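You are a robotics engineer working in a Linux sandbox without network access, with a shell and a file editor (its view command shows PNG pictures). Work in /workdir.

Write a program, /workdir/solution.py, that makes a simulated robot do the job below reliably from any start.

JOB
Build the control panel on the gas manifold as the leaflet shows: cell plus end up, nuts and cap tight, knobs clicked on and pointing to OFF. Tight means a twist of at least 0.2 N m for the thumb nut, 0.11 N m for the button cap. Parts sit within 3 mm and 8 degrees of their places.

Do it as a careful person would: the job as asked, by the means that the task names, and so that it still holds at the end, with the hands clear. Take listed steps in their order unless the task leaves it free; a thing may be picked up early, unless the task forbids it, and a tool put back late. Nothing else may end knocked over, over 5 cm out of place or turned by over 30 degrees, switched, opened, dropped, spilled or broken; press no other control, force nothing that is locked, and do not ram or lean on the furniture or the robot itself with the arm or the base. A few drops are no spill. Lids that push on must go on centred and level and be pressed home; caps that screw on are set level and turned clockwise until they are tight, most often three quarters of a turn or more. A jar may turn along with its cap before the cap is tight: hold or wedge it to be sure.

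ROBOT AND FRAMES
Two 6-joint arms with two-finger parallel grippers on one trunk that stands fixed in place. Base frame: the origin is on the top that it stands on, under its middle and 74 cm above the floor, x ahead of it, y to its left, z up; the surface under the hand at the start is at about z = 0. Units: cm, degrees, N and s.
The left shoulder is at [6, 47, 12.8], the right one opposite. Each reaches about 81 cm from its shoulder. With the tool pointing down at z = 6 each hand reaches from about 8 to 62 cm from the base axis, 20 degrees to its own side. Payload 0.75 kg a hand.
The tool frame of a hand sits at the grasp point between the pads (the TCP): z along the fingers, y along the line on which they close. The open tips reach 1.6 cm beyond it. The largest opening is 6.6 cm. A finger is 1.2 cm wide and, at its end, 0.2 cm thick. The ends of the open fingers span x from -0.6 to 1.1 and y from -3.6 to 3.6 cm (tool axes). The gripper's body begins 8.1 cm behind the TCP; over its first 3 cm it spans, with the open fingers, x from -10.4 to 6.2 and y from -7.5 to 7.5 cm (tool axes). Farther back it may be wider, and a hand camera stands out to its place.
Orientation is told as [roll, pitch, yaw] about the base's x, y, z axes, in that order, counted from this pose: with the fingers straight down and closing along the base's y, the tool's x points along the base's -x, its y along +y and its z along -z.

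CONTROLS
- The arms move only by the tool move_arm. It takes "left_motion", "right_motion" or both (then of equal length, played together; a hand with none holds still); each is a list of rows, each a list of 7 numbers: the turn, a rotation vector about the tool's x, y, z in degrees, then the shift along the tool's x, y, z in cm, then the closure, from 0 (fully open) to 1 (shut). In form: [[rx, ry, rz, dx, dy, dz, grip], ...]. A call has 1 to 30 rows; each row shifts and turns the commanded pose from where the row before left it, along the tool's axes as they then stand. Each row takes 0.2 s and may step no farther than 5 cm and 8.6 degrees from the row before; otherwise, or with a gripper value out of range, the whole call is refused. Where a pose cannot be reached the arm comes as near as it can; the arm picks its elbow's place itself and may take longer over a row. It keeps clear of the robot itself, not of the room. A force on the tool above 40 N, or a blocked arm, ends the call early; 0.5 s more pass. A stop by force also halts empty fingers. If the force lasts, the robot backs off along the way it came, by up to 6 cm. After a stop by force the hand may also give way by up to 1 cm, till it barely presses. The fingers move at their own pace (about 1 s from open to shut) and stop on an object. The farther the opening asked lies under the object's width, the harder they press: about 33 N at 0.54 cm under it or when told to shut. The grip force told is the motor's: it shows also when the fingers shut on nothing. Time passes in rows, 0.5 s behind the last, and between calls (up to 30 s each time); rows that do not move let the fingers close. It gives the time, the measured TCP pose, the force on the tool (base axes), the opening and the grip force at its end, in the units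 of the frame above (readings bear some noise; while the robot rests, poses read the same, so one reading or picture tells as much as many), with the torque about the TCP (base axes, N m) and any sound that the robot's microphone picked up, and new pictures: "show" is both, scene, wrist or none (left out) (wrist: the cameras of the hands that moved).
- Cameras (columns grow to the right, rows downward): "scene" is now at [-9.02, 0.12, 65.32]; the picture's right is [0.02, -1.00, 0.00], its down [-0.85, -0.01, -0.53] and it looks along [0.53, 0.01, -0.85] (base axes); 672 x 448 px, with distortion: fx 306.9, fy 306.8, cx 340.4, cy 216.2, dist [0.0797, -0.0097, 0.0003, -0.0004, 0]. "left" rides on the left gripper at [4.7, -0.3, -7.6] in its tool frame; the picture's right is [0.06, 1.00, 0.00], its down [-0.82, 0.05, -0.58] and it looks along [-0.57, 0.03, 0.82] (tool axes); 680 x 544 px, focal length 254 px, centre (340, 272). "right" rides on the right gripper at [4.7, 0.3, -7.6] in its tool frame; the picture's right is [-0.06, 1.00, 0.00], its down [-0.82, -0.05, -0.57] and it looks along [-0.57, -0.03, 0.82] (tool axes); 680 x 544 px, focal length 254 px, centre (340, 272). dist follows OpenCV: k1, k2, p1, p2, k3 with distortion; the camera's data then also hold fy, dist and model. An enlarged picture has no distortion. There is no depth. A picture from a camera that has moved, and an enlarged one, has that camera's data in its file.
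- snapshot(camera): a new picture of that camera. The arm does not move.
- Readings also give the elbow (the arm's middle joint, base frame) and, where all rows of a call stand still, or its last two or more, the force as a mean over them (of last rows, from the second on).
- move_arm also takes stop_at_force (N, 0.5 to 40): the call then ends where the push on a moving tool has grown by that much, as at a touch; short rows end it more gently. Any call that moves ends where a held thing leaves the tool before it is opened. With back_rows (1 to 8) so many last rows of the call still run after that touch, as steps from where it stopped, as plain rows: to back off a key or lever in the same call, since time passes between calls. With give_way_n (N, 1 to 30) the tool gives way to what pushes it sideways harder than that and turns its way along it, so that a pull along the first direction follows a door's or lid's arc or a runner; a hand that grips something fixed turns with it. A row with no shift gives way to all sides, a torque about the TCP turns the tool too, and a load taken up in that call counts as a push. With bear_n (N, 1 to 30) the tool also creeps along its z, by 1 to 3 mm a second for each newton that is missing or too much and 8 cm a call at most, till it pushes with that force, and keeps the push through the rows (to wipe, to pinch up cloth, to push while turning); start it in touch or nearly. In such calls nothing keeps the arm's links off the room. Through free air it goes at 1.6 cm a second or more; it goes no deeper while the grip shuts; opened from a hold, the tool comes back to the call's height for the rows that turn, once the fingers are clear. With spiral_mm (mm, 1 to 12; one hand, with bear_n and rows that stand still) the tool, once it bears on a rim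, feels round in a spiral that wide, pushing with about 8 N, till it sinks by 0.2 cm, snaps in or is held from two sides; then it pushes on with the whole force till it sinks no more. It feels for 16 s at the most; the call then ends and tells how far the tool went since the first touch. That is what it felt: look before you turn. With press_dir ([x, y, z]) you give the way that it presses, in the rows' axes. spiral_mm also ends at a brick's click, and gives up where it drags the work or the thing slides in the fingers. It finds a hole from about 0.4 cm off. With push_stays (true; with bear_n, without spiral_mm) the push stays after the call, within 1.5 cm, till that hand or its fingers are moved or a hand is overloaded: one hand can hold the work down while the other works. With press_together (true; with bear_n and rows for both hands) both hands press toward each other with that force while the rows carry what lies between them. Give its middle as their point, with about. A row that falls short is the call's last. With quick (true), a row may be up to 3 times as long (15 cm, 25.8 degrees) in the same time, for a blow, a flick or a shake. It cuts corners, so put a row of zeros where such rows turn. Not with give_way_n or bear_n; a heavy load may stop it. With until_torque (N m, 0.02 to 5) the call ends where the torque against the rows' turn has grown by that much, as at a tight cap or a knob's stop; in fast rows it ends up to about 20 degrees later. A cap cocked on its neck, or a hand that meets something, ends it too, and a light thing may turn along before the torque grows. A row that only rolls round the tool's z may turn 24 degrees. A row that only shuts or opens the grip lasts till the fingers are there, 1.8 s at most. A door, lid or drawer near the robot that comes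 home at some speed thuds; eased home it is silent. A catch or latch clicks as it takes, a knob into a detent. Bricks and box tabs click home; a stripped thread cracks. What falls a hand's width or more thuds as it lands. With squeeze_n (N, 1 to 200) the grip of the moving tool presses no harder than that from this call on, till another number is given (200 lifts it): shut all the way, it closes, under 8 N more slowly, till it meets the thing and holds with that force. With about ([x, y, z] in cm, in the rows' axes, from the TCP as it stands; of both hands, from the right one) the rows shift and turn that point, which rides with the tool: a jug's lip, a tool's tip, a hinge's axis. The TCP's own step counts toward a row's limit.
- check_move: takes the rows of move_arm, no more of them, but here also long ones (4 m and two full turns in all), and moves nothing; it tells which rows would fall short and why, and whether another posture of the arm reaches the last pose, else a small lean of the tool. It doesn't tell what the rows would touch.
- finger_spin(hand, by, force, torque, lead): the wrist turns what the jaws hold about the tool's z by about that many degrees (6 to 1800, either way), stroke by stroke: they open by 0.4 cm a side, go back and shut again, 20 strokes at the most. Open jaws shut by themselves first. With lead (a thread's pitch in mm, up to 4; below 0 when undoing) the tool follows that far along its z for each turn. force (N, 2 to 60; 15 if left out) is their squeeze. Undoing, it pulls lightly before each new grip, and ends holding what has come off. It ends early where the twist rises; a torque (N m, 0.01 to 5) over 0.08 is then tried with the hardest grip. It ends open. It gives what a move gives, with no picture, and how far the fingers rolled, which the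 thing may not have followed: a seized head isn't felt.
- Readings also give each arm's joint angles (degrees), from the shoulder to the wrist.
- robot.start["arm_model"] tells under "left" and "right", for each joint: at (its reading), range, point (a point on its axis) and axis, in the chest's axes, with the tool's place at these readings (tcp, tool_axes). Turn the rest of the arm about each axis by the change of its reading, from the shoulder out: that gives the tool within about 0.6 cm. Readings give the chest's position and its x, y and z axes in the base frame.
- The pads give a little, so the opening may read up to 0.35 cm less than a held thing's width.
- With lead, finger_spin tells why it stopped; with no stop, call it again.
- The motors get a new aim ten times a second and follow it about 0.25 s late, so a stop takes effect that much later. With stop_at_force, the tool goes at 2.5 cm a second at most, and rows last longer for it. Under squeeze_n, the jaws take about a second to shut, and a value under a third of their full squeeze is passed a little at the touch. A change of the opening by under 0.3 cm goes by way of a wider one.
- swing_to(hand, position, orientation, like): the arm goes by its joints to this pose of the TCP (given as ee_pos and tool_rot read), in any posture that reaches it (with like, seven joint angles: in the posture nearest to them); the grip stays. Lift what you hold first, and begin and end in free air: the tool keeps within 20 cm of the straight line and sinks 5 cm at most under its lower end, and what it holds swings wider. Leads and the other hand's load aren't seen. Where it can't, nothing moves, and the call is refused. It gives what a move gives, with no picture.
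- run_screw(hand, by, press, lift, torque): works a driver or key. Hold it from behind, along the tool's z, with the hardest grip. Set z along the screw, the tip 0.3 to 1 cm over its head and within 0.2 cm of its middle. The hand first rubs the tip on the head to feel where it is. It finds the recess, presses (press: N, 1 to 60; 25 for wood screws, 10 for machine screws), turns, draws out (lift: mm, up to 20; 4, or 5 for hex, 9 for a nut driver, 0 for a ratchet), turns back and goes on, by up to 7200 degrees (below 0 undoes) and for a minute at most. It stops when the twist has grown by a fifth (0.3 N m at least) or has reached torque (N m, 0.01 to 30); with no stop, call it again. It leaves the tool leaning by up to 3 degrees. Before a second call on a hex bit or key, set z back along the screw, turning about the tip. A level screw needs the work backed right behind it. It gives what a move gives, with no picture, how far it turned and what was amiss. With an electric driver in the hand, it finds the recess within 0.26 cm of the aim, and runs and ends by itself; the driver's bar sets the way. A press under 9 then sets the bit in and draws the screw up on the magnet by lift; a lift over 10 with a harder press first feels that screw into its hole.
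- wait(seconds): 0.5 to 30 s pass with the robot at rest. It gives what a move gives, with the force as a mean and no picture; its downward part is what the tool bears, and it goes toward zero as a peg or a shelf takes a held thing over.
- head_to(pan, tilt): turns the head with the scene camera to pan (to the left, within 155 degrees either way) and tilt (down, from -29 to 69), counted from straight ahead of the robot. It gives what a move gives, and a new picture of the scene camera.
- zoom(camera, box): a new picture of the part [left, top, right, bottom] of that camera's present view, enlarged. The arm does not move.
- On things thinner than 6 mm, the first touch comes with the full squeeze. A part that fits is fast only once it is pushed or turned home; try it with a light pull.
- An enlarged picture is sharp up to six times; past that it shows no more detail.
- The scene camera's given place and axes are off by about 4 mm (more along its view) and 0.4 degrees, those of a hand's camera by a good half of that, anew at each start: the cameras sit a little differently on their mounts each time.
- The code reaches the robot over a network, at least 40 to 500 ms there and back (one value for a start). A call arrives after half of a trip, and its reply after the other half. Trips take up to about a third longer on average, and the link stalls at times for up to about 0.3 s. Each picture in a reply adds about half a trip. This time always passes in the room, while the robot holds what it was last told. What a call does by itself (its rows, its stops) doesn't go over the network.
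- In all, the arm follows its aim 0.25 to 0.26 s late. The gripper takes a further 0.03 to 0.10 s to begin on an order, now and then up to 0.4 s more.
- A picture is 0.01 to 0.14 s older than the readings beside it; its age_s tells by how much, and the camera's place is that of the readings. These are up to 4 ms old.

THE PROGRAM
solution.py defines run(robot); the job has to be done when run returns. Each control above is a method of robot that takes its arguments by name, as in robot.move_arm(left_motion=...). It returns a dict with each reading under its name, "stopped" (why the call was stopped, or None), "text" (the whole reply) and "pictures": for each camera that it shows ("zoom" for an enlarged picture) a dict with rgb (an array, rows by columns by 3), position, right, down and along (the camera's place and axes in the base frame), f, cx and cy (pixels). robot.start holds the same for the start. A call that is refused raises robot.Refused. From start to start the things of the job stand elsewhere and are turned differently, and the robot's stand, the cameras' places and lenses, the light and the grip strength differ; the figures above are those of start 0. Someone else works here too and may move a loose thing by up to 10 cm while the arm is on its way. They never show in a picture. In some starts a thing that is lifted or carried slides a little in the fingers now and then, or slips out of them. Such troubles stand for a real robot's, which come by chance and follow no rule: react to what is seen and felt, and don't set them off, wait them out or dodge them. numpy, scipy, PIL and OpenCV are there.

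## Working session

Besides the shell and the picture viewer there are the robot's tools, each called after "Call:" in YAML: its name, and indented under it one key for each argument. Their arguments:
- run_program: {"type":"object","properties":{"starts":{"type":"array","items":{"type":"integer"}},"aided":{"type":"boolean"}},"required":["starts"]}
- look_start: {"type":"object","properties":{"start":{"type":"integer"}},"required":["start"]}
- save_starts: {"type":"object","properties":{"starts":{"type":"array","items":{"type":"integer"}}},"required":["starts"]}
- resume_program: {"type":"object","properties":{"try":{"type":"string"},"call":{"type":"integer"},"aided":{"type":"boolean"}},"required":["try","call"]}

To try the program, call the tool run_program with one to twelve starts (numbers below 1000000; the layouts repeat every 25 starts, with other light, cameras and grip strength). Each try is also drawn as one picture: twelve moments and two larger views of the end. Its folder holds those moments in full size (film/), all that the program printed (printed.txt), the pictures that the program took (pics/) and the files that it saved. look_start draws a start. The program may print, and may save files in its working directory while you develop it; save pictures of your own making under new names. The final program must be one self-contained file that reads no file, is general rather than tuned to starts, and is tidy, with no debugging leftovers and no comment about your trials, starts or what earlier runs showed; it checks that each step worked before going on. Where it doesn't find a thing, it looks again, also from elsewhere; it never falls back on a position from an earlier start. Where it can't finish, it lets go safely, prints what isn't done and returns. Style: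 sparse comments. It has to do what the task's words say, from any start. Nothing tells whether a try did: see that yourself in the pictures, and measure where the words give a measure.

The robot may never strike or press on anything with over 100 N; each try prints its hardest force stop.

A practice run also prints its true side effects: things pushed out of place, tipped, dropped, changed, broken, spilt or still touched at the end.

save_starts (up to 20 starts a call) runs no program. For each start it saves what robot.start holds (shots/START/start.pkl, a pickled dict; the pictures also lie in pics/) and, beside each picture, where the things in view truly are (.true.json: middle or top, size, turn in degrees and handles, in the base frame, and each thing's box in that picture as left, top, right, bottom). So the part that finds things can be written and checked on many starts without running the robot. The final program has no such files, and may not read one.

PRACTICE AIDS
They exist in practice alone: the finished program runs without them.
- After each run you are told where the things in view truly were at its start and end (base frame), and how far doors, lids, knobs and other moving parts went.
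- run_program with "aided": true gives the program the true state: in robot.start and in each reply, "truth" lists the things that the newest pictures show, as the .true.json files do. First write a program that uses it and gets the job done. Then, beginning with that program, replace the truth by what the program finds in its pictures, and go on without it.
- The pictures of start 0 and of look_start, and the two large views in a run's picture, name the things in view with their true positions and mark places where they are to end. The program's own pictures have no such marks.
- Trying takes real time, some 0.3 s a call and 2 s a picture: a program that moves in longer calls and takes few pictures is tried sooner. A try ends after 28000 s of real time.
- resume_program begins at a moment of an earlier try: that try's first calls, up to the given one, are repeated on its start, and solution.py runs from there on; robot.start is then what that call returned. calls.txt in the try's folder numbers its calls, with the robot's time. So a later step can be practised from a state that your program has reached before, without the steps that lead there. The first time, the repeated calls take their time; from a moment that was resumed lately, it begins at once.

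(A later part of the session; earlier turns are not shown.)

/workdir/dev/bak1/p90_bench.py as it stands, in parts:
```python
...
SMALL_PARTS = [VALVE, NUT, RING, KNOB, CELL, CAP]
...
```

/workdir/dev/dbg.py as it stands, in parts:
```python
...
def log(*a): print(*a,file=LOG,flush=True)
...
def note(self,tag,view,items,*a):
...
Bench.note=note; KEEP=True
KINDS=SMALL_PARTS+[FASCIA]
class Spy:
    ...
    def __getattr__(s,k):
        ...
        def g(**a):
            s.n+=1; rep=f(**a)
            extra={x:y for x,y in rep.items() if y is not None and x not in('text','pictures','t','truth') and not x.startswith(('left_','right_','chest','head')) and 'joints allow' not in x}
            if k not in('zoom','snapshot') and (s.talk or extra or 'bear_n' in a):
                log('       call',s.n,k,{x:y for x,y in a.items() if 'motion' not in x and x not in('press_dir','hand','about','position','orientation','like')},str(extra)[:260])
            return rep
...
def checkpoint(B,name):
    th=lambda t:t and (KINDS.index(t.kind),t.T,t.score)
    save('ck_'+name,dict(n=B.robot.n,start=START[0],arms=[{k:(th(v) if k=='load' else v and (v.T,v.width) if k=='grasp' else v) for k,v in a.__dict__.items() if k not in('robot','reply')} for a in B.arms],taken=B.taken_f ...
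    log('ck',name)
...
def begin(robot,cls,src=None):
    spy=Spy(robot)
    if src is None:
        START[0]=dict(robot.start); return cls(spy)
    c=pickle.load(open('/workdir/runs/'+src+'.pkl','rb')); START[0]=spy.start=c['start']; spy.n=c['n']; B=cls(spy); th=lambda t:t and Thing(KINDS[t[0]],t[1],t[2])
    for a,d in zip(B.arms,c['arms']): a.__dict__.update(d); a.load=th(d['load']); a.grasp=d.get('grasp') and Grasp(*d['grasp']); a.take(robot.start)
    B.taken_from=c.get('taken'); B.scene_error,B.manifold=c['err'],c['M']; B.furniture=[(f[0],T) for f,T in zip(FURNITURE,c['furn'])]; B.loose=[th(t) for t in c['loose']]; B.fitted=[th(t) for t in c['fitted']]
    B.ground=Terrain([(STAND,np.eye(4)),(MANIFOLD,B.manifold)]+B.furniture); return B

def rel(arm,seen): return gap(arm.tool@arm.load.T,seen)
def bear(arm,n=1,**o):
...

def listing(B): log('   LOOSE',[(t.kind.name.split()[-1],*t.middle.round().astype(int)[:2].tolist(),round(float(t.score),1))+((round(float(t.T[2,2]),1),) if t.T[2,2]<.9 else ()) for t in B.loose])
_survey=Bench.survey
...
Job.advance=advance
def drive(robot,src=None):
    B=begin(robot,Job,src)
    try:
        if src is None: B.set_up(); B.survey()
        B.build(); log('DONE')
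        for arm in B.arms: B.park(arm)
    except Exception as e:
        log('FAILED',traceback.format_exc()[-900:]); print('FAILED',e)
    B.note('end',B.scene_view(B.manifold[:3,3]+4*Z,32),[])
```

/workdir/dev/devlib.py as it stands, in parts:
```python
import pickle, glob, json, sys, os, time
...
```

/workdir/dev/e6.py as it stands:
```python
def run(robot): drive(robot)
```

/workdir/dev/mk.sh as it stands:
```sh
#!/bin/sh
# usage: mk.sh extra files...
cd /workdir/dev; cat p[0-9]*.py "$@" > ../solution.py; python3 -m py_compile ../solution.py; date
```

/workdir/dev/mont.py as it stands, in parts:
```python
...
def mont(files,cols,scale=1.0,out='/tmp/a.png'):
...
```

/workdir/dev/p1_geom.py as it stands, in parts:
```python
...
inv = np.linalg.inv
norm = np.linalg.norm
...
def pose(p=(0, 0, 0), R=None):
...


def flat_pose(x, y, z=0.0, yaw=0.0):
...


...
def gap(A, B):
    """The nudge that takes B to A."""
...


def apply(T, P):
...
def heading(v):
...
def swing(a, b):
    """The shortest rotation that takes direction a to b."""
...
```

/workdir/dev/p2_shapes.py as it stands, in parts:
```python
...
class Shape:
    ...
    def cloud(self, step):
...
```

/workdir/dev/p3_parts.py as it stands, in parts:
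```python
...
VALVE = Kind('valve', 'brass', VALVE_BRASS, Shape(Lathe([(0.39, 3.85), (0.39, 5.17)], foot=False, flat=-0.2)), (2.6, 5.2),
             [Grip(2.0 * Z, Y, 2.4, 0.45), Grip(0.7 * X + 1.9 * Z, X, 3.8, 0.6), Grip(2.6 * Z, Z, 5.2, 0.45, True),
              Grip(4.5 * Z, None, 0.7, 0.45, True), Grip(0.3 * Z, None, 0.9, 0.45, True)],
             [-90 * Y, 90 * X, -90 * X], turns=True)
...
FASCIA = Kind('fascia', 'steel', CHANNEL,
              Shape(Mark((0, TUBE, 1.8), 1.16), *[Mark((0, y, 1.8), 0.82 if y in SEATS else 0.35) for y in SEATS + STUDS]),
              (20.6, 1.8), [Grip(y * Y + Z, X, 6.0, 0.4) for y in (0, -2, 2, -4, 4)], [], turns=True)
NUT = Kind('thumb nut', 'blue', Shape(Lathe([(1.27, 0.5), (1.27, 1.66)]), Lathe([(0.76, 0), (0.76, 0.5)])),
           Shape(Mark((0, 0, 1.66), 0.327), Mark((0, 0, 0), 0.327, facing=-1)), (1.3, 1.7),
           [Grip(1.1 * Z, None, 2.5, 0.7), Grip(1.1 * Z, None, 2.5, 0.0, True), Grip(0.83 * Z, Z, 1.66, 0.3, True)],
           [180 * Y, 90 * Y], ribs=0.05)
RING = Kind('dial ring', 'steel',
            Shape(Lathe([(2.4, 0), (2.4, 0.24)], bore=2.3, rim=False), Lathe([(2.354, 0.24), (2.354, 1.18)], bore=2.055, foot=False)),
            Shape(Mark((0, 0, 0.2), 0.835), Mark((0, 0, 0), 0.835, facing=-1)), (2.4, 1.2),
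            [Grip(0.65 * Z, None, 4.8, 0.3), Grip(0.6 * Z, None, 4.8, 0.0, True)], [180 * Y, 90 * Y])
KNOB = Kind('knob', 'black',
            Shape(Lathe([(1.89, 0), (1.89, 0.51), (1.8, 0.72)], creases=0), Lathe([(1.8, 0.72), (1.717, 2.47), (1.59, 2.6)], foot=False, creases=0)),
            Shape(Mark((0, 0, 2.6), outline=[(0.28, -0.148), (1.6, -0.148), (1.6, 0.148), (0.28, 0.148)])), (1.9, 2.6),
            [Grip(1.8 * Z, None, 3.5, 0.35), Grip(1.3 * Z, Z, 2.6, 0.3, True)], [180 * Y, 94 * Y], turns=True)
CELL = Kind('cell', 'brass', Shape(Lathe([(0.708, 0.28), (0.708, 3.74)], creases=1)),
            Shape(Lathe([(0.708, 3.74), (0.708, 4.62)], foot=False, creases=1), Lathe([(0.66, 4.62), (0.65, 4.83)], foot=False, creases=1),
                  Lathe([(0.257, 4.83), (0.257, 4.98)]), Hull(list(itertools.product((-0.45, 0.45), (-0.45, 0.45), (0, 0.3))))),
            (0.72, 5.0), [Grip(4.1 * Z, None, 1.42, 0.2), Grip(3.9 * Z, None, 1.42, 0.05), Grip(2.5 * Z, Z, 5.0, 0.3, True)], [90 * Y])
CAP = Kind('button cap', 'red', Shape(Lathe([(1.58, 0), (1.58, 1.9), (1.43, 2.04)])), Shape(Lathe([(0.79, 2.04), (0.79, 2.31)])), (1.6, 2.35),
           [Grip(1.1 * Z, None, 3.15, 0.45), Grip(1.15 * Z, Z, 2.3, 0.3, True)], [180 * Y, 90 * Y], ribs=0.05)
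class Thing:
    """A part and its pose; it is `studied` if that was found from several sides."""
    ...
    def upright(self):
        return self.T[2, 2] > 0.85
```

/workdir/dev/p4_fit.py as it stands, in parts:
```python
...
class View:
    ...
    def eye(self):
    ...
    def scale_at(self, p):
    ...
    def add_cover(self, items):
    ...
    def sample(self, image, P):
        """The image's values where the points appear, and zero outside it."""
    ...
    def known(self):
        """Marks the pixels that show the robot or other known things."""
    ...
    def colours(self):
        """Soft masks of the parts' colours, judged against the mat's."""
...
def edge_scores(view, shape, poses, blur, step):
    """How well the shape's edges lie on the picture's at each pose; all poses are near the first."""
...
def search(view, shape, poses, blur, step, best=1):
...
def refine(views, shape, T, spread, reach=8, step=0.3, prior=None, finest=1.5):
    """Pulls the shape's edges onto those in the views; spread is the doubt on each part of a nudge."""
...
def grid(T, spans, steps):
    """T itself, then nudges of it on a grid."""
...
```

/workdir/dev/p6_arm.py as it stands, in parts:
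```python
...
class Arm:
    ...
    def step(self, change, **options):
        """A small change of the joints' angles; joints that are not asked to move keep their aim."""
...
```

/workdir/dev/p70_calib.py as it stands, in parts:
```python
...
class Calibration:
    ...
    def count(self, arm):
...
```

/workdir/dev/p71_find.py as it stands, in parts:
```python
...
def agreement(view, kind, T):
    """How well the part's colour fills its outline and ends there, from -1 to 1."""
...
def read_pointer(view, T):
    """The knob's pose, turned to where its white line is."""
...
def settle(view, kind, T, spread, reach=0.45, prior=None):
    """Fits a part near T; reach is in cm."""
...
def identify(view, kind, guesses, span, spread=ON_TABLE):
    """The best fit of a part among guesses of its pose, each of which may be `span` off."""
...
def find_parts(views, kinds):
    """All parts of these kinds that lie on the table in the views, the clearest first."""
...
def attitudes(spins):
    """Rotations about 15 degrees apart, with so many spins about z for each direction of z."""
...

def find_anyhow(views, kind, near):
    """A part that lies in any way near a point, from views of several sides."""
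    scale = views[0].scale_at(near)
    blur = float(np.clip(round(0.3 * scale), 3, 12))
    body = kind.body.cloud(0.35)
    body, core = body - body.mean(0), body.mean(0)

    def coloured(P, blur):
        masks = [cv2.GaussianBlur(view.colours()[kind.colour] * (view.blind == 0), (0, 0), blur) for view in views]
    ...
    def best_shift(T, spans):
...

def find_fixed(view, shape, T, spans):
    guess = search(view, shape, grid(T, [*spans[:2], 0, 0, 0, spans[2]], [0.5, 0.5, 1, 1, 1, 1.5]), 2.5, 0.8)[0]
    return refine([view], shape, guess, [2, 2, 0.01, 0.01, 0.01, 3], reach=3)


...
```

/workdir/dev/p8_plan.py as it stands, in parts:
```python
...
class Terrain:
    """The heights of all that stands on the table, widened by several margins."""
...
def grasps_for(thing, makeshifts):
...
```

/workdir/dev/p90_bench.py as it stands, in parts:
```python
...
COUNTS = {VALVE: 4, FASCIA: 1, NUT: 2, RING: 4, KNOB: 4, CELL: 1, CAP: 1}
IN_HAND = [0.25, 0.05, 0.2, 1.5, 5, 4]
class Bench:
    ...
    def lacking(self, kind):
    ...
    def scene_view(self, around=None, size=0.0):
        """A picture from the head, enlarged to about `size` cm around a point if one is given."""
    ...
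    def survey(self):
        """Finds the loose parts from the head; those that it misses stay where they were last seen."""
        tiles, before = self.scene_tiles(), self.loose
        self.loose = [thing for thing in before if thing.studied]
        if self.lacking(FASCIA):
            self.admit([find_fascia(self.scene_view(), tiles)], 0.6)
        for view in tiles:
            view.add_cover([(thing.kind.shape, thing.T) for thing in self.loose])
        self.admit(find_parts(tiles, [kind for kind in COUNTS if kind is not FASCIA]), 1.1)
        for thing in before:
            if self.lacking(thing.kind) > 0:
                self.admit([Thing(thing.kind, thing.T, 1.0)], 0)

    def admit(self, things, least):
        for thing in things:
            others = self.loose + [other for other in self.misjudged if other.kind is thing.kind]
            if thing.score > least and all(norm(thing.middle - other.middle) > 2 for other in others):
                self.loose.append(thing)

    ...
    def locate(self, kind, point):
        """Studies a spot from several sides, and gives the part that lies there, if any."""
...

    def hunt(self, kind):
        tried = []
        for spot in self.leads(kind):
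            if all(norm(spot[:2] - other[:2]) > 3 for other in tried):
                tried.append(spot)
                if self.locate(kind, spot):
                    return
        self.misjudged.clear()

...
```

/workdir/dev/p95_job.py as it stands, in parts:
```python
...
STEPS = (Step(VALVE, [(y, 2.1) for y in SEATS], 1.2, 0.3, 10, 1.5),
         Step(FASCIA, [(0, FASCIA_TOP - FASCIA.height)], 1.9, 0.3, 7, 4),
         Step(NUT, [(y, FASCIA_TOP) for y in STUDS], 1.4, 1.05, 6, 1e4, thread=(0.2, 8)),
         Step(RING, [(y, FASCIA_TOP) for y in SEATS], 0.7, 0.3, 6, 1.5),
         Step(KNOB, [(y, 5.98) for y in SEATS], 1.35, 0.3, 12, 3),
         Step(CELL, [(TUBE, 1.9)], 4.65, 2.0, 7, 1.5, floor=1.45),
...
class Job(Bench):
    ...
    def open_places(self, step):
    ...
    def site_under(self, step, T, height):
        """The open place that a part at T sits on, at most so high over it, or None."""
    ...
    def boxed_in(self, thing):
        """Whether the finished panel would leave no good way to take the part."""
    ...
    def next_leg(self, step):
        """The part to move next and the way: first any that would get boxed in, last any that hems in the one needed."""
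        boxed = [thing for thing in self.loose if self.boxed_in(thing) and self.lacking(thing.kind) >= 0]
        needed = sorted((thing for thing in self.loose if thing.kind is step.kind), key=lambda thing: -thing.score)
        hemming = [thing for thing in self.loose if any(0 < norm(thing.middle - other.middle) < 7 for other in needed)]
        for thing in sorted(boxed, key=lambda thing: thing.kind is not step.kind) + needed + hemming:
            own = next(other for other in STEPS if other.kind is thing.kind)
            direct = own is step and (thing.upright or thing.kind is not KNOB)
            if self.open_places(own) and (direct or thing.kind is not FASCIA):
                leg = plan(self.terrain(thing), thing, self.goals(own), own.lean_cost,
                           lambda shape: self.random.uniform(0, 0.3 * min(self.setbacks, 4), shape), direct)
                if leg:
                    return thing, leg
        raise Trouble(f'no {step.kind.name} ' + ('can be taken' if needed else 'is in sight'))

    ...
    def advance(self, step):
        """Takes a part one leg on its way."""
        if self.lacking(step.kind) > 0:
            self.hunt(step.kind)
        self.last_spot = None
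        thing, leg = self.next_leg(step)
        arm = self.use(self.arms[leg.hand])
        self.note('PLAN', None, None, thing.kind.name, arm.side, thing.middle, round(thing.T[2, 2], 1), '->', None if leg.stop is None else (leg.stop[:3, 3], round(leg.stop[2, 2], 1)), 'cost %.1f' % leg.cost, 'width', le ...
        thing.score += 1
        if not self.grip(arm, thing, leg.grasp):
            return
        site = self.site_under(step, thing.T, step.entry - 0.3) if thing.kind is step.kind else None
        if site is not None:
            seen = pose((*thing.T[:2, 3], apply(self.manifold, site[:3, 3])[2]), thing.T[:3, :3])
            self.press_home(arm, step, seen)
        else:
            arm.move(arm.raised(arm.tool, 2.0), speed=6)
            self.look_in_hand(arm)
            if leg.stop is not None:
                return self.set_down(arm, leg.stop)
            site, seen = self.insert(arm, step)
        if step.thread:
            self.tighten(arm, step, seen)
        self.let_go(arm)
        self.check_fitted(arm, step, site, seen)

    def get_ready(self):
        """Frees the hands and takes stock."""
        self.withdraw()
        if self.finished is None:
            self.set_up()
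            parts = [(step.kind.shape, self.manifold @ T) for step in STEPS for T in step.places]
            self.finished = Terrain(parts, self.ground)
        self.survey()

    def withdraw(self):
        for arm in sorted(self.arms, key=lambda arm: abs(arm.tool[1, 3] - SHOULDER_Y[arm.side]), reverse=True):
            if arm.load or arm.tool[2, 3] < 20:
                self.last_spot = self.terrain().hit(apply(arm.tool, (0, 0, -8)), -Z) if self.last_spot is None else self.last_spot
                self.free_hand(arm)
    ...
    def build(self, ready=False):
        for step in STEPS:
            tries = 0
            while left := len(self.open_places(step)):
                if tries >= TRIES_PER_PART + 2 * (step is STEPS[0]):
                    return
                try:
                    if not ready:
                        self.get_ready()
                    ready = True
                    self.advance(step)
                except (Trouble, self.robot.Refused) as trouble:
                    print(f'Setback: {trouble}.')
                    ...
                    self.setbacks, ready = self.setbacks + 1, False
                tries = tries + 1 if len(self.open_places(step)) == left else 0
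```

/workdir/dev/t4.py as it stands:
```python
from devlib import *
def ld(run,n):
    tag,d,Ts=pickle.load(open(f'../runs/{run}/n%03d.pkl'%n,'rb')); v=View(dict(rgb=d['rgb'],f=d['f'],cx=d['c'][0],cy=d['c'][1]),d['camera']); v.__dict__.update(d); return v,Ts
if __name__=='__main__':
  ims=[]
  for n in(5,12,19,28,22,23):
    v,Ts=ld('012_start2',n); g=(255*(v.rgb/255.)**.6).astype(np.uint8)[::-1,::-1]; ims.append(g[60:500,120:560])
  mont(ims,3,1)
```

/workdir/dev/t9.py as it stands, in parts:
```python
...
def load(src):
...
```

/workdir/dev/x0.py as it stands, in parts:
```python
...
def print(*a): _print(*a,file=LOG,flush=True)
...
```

```bash
cd /workdir/dev; python3 - <<'E'
def sub(f,*pairs):
    s=open(f).read()
    for a,b in pairs:
        assert s.count(a)==1,(f,a,s.count(a))
        s=s.replace(a,b)
    open(f,'w').write(s)
sub('p90_bench.py',("""    def hunt(self, kind):
        tried = []
        for spot in self.leads(kind):
            if all(norm(spot[:2] - other[:2]) > 3 for other in tried):
                tried.append(spot)
                if self.locate(kind, spot):
                    return
""","""    def hunt(self, kind):
        tried = []
        for spot in self.leads(kind):
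            if all(norm(spot[:2] - other[:2]) > 3 for other in tried):
                tried.append(spot)
                if self.locate(kind, spot) and self.lacking(kind) <= 0:
                    return
"""))
sub('p95_job.py',("""        if self.lacking(step.kind) > 0:
            self.hunt(step.kind)
        self.last_spot = None
""","""        self.last_spot = None
        for thing in self.loose if step.kind is not KNOB and not step.thread else ():
            site = self.site_under(step, thing.T, 0.3) if thing.kind is step.kind else None
            if site is not None:
                self.loose.remove(thing)
                return self.fitted.append(Thing(step.kind, site))
"""),
("seen = pose((*thing.T[:2, 3], apply(self.manifold, site[:3, 3])[2]), thing.T[:3, :3])","seen = pose((*thing.T[:2, 3], site[2, 3]), swing(thing.T[:3, 2], Z) @ thing.T[:3, :3])"),
("""        self.survey()

""","""        self.survey()
        for kind in COUNTS:
            if self.lacking(kind) > 0:
                self.hunt(kind)

"""),
("""                tries = tries + 1 if len(self.open_places(step)) == left else 0

""","""                tries = tries + 1 if len(self.open_places(step)) == left else 0

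    def finish(self):
        for _ in range(3):
            try:
                self.withdraw()
                break
            except (Trouble, self.robot.Refused) as trouble:
                print(f'Setback while withdrawing: {trouble}.')
        left = [f'{len(self.open_places(step))} x {step.kind.name}' for step in STEPS if self.open_places(step)]
        print('Not fitted: ' + ', '.join(left) + '.' if left else 'The panel is built.')


def run(robot):
    job = Job(robot)
    job.build()
    job.finish()
"""))
s=open('p71_find.py').read(); a=s.index("def find_anyhow"); b=s.index("def find_fixed(")
s=s[:a]+'''def best_shift(views, kind, T, spans, step):
    """The best match of the part's edges in all views among shifts of T, with its score."""
    poses = grid(T, [*spans, 0, 0, 0], [step] * 6)
    blur = float(np.clip(round(step * views[0].scale_at(T[:3, 3])), 3, 12))
    scores = sum(edge_scores(view, kind.shape, poses, blur, max(0.3, kind.radius / 12)) for view in views)
    return scores.max(), poses[scores.argmax()]


def coloured(views, kind, P, blur):
    """How surely all views show the part's colour at the points; blur is in cm."""
    sigma = blur * views[0].scale_at(P.reshape(-1, 3).mean(0))
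    masks = [cv2.GaussianBlur(view.colours()[kind.colour] * (view.blind == 0), (0, 0), sigma) for view in views]
    return np.prod([view.sample(mask, P) + 0.05 for view, mask in zip(views, masks)], 0)


def rough_poses(views, kind, near):
    """Scored guesses of a part's pose near a point."""
    if kind is FASCIA:
        leads = [best_shift(views, kind, flat_pose(*near[:2], 3.5, yaw), [7, 7, 3.6], 0.5) for yaw in range(-30, 31, 3)]
        return leads + [(score, T @ flat_pose(0, 0, 0, 180)) for score, T in leads]
    body = kind.body.cloud(0.35)
    body, core, middle = body - body.mean(0), body.mean(0), flat_pose(*near[:2], 4.5)
    P = grid(middle, [4.5, 4.5, 4, 0, 0, 0], [0.25] * 6)[:, :3, 3]
    unknown = np.mean([view.sample(~view.known(), P) for view in views], 0)
    centres = [P[(coloured(views, kind, P, 0.6 * min(kind.radius, 1.5)) * (0.5 + unknown)).argmax()]]
    if kind is RING:
        centres.append(apply(best_shift(views, kind, middle, [4.5] * 3, 0.3)[1], core))
    turns, leads = attitudes(24 if kind is VALVE else 1), []
    for centre in centres:
        filled = coloured(views, kind, centre + body @ turns.transpose(0, 2, 1), 0.2) @ (body ** 2).sum(1)
        leads += [best_shift(views, kind, pose(centre - R @ core, R), [0.61] * 3, 0.3) for R in turns[np.argsort(-filled)[:180]]]
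    return leads


def find_anyhow(views, kind, near):
    """A part that lies in any way near a point, from views of several sides."""
    scale, things = views[0].scale_at(near), []
    for _, T in sorted(rough_poses(views, kind, near), key=lambda lead: -lead[0])[:16]:
        fit = refine(views, kind.body if kind is KNOB else kind.shape, T, [1, 1, 1, 15, 15, 15],
                     max(8, 0.45 * scale), 0.15, finest=max(1.5, 0.08 * scale))
        thing = Thing(kind, read_pointer(views[0], fit.T) if kind is KNOB else fit.T, studied=True)
        if fit.share > 0.55 and thing.floor > -0.5:
            thing.score = fit.share + np.mean([agreement(view, kind, fit.T) for view in views])
        things.append(thing)
    return max(things, key=lambda thing: thing.score)


'''+s[b:]
open('p71_find.py','w').write(s)
s=open('dbg.py').read()
s=s.replace("KINDS=SMALL_PARTS+[FASCIA]","KINDS=[VALVE,NUT,RING,KNOB,CELL,CAP,FASCIA]")
s=s.replace("(KINDS.index(t.kind),t.T,t.score)","(KINDS.index(t.kind),t.T,t.score,t.studied)").replace("Thing(KINDS[t[0]],t[1],t[2])","Thing(KINDS[t[0]],*t[1:])")
s=s.replace("taken=B.taken_from,","mis=[th(t) for t in B.misjudged],spot=B.last_spot,").replace("B.taken_from=c.get('taken'); ","B.misjudged=[th(t) for t in c.get('mis',[])]; B.last_spot=c.get('spot'); ")
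s=s.replace("+B.furniture); return B","+B.furniture)\n    B.finished=Terrain([(s.kind.shape,B.manifold@T) for s in STEPS for T in s.places],B.ground); return B")
a=s.index("def rel("); b=s.index("def listing"); s=s[:a]+s[b:]
a=s.index("def drive(")
s=s[:a]+'''def drive(robot,src=None,ready=True):
    B=begin(robot,Job,src)
    try:
        B.build(ready=ready and src is not None); B.finish(); log('END',[t.kind.name for t in B.loose])
    except Exception as e:
        log('FAILED',traceback.format_exc()[-900:]); print('FAILED',e)
    B.note('end',B.scene_view(B.manifold[:3,3]+4*Z,32),[])
'''
s=s.replace("'joints allow' not in x}","'joints allow' not in x and not x.startswith('stopped in')}").replace("or 'bear_n' in a):","or 'bear_n' in a) and 'until_torque' not in a:")
open('dbg.py','w').write(s)
E
cat t2.py; ./mk.sh dbg.py e6.py; cat > t10.py <<'E'
from t9 import *
for src in sys.argv[1:]:
    B=load(src); step=next(s for s in STEPS if B.open_places(s)); t=time.time()
    print(src,'boxed',[(x.kind.name,x.middle.round(1)) for x in B.loose if B.boxed_in(x)])
    try:
        th,leg=B.next_leg(step); print('   ',th.kind.name,th.middle,th.T[2,2].round(1),leg.hand,round(leg.cost,1),leg.grasp.width,None if leg.stop is None else (leg.stop[:3,3],leg.stop[2,2].round(1)),round(time.time()-t,1))
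    except Trouble as e: print(e,time.time()-t)
E
python3 t10.py $(for s in 0 1 2 3 4 5 6 7 8 9 10 11; do echo 018_start$s/ck_$(grep -m1 "^ck" ../runs/018_start$s/log.txt | cut -d' ' -f2); done) 018_start9/ck_$(grep "^ck" ../runs/018_start9/log.txt | tail -1 | cut -d' ' -f2)
```

```text
from devlib import *
KN={'gas valve':VALVE,'panel fascia':FASCIA,'thumb nut':NUT,'dial ring':RING,'valve knob':KNOB,'igniter cell':CELL,'button cap':CAP}
Ms=pickle.load(open('Ms.pkl','rb'))
def things_of(st):
    out=[]
    for t in json.load(open(f'../shots/{st}/pics/000_scene.true.json'))['things']:
        k=KN.get(t['name'])
        if k is None or t['tilt']>5: continue
        T=flat_pose(*t['centre'][:2],0,t['yaw']+90)
        if k is VALVE: T=T@pose((-.7,0,0))
        out.append(Thing(k,T))
    return out
if __name__=='__main__':
  for st in(0,13,2):
    M=Ms[st]; th=things_of(st); t=time.time()
    base=Terrain([(STAND,np.eye(4)),(MANIFOLD,M),(LEAFLET,M@flat_pose(15.5,5)),(CARTON,M@flat_pose(25.5,-43)),(BOARD,M@flat_pose(-8.3,-30.7)),(BLOCK,M@flat_pose(9,-28))]); print(time.time()-t)
    for x in th:
        t=time.time(); ter=Terrain([(o.kind.shape,o.T) for o in th if o is not x],base); k=x.kind
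        spots={VALVE:[(0,y,2.14) for y in SEATS],FASCIA:[(0,0,3.55)],NUT:[(0,y,6) for y in STUDS],RING:[(0,y,5.35) for y in SEATS],KNOB:[(0,y,5.7) for y in SEATS],CELL:[(0,TUBE,3.3)],CAP:[(0,TUBE,6)]}[k]
        goals=[M@flat_pose(*p,a) for p in spots for a in ([0] if k.turns else range(0,360,30))]
        try:
            h,g,T,fin=plan(ter,x,goals,1.5); tool=x.T@g.T
            print(k.name,x.T[:2,3],'hand',h,'lean',round(angle_between(tool[:3,2],-Z)),'yaw',round(heading(-tool[:3,0])),'->',T[:3,3],fin,round(time.time()-t,1))
        except Trouble as e: print(k.name,x.T[:2,3],e)
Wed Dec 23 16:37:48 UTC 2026
018_start0/ck_44 boxed [('dial ring', array([48.1, -1.1,  0.6]))]
    dial ring [48.12 -1.07  0.6 ] 1.0 1 5.6 4.8 (array([25.3, -0.3,  0. ]), np.float64(1.0)) 1.3
018_start1/ck_44 boxed [('valve', array([38.8,  1.7,  2.6]))]Traceback (most recent call last):
  File "/workdir/dev/t10.py", line 6, in <module>
    th,leg=B.next_leg(step); print('   ',th.kind.name,th.middle,th.T[2,2].round(1),leg.hand,round(leg.cost,1),leg.grasp.width,None if leg.stop is None else (leg.stop[:3,3],leg.stop[2,2].round(1)),round(time.time()-t,1))
           ~~~~~~~~~~^^^^^^
  File "/workdir/dev/p95_job.py", line 67, in next_leg
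    leg = plan(self.terrain(thing), thing, self.goals(own), own.lean_cost,
               lambda shape: self.random.uniform(0, 0.3 * min(self.setbacks, 4), shape), direct)
  File "/workdir/dev/p8_plan.py", line 145, in plan
    return None if makeshifts else plan(terrain, thing, goals, lean_cost, whim, direct, True)
                                   ~~~~^^^^^^^^^^^^^^^^^^^^^^^^^^^^^^^^^^^^^^^^^^^^^^^^^^^^^^
  File "/workdir/dev/p8_plan.py", line 134, in plan
    options = [(start + end, None)] * direct
              ~~~~~~~~~~~~~~~~~~~~~~^~~~~~~~
TypeError: can't multiply sequence by non-int of type 'numpy.bool'
```

```bash
cd /workdir/dev; sed -i 's/return self.T\[2, 2\] > 0.85/return bool(self.T[2, 2] > 0.85)/' p3_parts.py; ./mk.sh dbg.py e6.py; python3 t10.py $(for s in 1 2 3 4 5 6 7 8 9 10 11; do echo 018_start$s/ck_$(grep -m1 "^ck" ../runs/018_start$s/log.txt | cut -d' ' -f2); done) 018_start9/ck_$(grep "^ck" ../runs/018_start9/log.txt | tail -1 | cut -d' ' -f2) | sed 's/array//g; s/np.float64//g'; cat t3.py | head -30
```

```text
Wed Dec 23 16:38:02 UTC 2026
018_start1/ck_44 boxed [('valve', ([38.8,  1.7,  2.6]))]
    valve [38.79  1.74  2.6 ] 1.0 0 7.6 0.7 (([23.3, -4.7,  0. ]), (1.0)) 1.2
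018_start2/ck_44 boxed []
    valve [  6.08 -29.32   2.6 ] 1.0 1 0.7 2.4 None 0.4
018_start3/ck_44 boxed [('valve', ([ 34.9, -10.7,   2.6]))]
    valve [ 34.9  -10.72   2.6 ] 1.0 1 7.1 3.8 (([23.5, -0.1,  0. ]), (1.0)) 0.6
018_start4/ck_44 boxed []
    valve [ 29.94 -40.96   2.6 ] 1.0 1 0.7 2.4 None 0.5
018_start5/ck_44 boxed []
    valve [ 53.46 -40.29   2.6 ] 1.0 1 2.2 2.4 None 0.4
018_start6/ck_44 boxed []
    valve [  7.11 -28.99   2.6 ] 1.0 1 0.7 2.4 None 0.5
018_start7/ck_44 boxed [('valve', ([48.5,  0.8,  2.6]))]
    valve [48.49  0.77  2.6 ] 1.0 1 2.7 2.4 None 0.4
018_start8/ck_44 boxed []
    valve [15.74 -5.5   2.6 ] 1.0 0 0.6 2.4 None 0.4
018_start9/ck_44 boxed []
    valve [ 56.86 -39.06   2.6 ] 1.0 1 2.5 2.4 None 0.7
018_start10/ck_44 boxed [('dial ring', ([46.7,  1. ,  0.6]))]
    dial ring [46.66  0.97  0.6 ] 1.0 0 5.8 4.8 (([13.1, -1.7,  0. ]), (1.0)) 1.5
018_start11/ck_44 boxed []
    valve [ 45.38 -35.64   2.6 ] 1.0 1 0.6 2.4 None 0.3
018_start9/ck_212 boxed []
    valve [ 19.38 -18.95   1.12] -0.0 1 16.6 0.9 (([23.31,  4.44,  1.12]), (-0.0)) 2.1
from t2 import *
def scene(D):
    whole=View(D['scene']); tiles=[View(t) for t in D['tiles']]; mat=mat_colour(D['scene'])
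    for v in [whole]+tiles: v.mat=mat
    t=time.time(); f=find_fixed(whole,MANIFOLD,flat_pose(36,0),(11,10,9)); M=f.T; furn=[(MANIFOLD,M),(STAND,np.eye(4))]
    for sh,T,sp in((LEAFLET,flat_pose(15.5,5),(5,6,9)),(CARTON,flat_pose(25.5,-43),(6,8,12)),(BOARD,flat_pose(-8.3,-30.7),(4,4,6)),(BLOCK,flat_pose(9,-28),(4,4,6))):
        f=find_fixed(whole,sh,M@T,sp); furn.append((sh,f.T)); print((inv(M)@f.T)[:2,3],round(heading(f.T[:,0])),round(f.share,2),end='; ')
    fa=find_fascia(whole,tiles); print('fascia',fa.T[:2,3],round(heading(fa.T[:,0])),round(fa.score,2),time.time()-t)
    th=find_parts(tiles,[VALVE,NUT,RING,KNOB,CELL,CAP],furn+[(FASCIA.shape,fa.T)]); print(time.time()-t)
    return whole,tiles,furn,fa,th
if __name__=='__main__':
  ims=[]
  for st in(2,5,13):
    D=pickle.load(open(f'../runs/011_start{st}/D.pkl','rb')); whole,tiles,furn,fa,th=scene(D); tr=things_of(st)
    for x in th:
        o=min(tr,key=lambda o:norm(o.middle-x.middle)); d=gap(x.T,o.T)
        print('%s %.2f up %.0f'%(x.kind.name[-5:],x.score,x.T[2,2]),*((d[:2].round(1),round(d[5]) if x.kind.turns else '') if o.kind is x.kind and norm(d[:2])<2.5 else ('??',x.middle.round())),end=' | ')
    print()
    for v in tiles: v.cover=[]
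    if st!=13: ims+=[draw(tiles[k],furn[:1]+furn[2:]+[(x.kind.shape,x.T) for x in th+[fa]],step=.25) for k in(0,1)]
  mont(ims,2,1)
```

```bash
cd /workdir/dev; python3 - <<'E'
s=open('t3.py').read()
s=s.replace("th=find_parts(tiles,[VALVE,NUT,RING,KNOB,CELL,CAP],furn+[(FASCIA.shape,fa.T)])","[v.add_cover(furn+[(FASCIA.shape,fa.T)]) for v in tiles]; th=find_parts(tiles,[VALVE,NUT,RING,KNOB,CELL,CAP])")
s=s.replace("print('%s %.2f up %.0f'%(x.kind.name[-5:],x.score,x.T[2,2]),*((d[:2].round(1),round(d[5]) if x.kind.turns else '') if o.kind is x.kind and norm(d[:2])<2.5 else ('??',x.middle.round())),end=' | ')","print('%s %.1f'%(x.kind.name[-4:],x.score),*(() if o.kind is x.kind and norm(d[:2])<2.5 else ('??',x.middle.round())),end='|')")
s=s.replace("  mont(ims,2,1)","").replace("print((inv(M)@f.T)[:2,3],round(heading(f.T[:,0])),round(f.share,2),end='; ')","pass")
open('t3.py','w').write(s)
E
python3 t3.py; cat > t11.py <<'E'
from t4 import *
import re
for run,n,kind in(('018_start7',147,NUT),('018_start7',148,NUT),('018_start5',192,NUT),('019_start0',22,CELL),('019_start0',23,CELL),('019_start3',23,CELL)):
    v,T=ld(run,n); T=T[0]; s=T[:3,3]-v.eye; T[:3,3]-=s*T[2,3]/s[2]; f=identify(v,kind,[T],.4,[1,1,.15,.01,.01,10]); print(run,n,round(f.score,2),f.T[:3,3])
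v,T=ld('019_start0',24); T0=inv(grasps_for(Thing(CELL,np.eye(4)),False)[0].T); f=settle(v,CELL,T0,IN_HAND,.35); print(f.share,gap(f.T,T0),agreement(v,CELL,f.T))
# scatter of nut heights
zs=[]
for f in sorted(glob.glob('../runs/018*/log.txt')):
    run=f.split('/')[2]; L=open(f).read().split('\n')
    for i,l in enumerate(L):
        if ' grip ' in l and 'look thumb' in L[i-1] and len(zs)<40 and i%2:
            v,T=ld(run,int(re.search(r'#(\d+)',L[i-1]).group(1))); T=T[0]; z0=T[2,3]; s=T[:3,3]-v.eye; T[:3,3]-=s*T[2,3]/s[2]; g=identify(v,NUT,[T],.4,[1,1,.15,.01,.01,10]); zs.append((z0,g.T[2,3],g.score))
zs=np.array(zs); print(len(zs),zs.mean(0),zs.std(0),zs.min(0),zs.max(0))
E
python3 t11.py
```

```text
fascia [17.96  4.65] 0 0.93 4.341148138046265
17.093400478363037
 nut 1.9| nut 1.9| cap 1.9 ?? [ 38. -14.   1.]|knob 1.8|knob 1.8|knob 1.8|knob 1.7|ring 1.7|ring 1.7|cell 1.6|alve 1.6|ring 1.6|alve 1.5|ring 1.5|alve 1.5|alve 1.4|ring 1.1 ?? [ 28. -15.   2.]|
fascia [20.93 -6.69] -4 0.89 3.6185295581817627
13.010513305664062
 nut 1.9| nut 1.9|knob 1.9|knob 1.9|knob 1.8|knob 1.8| cap 1.8 ?? [ 26. -48.   1.]|alve 1.8|cell 1.8|alve 1.7|ring 1.7|ring 1.6|ring 1.6|alve 1.6|ring 1.6|alve 1.5 ?? [ 22. -51.   1.]|
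fascia [27.02 -4.38] 1 0.97 3.805461883544922
12.914424180984497
 nut 1.9| nut 1.9| cap 1.9 ?? [ 43. -33.   1.]|knob 1.8|knob 1.8|knob 1.8|knob 1.8|cell 1.8|alve 1.7|ring 1.7|ring 1.6|alve 1.6|ring 1.6|alve 1.6|ring 1.6|alve 1.5|
018_start7 147 1.85 [32.9  -9.81  0.06]
018_start7 148 1.85 [32.87 -9.84 -0.01]
018_start5 192 1.88 [ 24.96 -22.24   0.08]
019_start0 22 1.63 [ 53.03 -38.87  -0.02]
019_start0 23 1.73 [ 52.95 -38.86  -0.11]
019_start3 23 1.66 [38.86 -8.38 -0.05]
0.8788732394366197 [-0.03  0.08 -0.04 -0.94 -0.03 -0.  ] 0.93096733
28 [0.12 0.02 1.85] [0.31 0.05 0.27] [-0.17 -0.07  0.48] [1.63 0.12 1.93]
```

```bash
cd /workdir/dev; python3 - <<'E'
def sub(f,*pairs):
    s=open(f).read()
    for a,b in pairs:
        assert s.count(a)==1,(f,a,s.count(a))
        s=s.replace(a,b)
    open(f,'w').write(s)
sub('p90_bench.py',("""        for thing in before:
            if self.lacking(thing.kind) > 0:
                self.admit([Thing(thing.kind, thing.T, 1.0)], 0)
""","""        self.admit([Thing(thing.kind, thing.T, 1.0) for thing in before], 0)
"""),
("if thing.score > least and all(norm","if thing.score > least and self.lacking(thing.kind) > 0 and all(norm"))
sub('p95_job.py',(" and self.lacking(thing.kind) >= 0]","]"))
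E
./mk.sh dbg.py e6.py
```

```text
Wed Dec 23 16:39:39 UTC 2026
```

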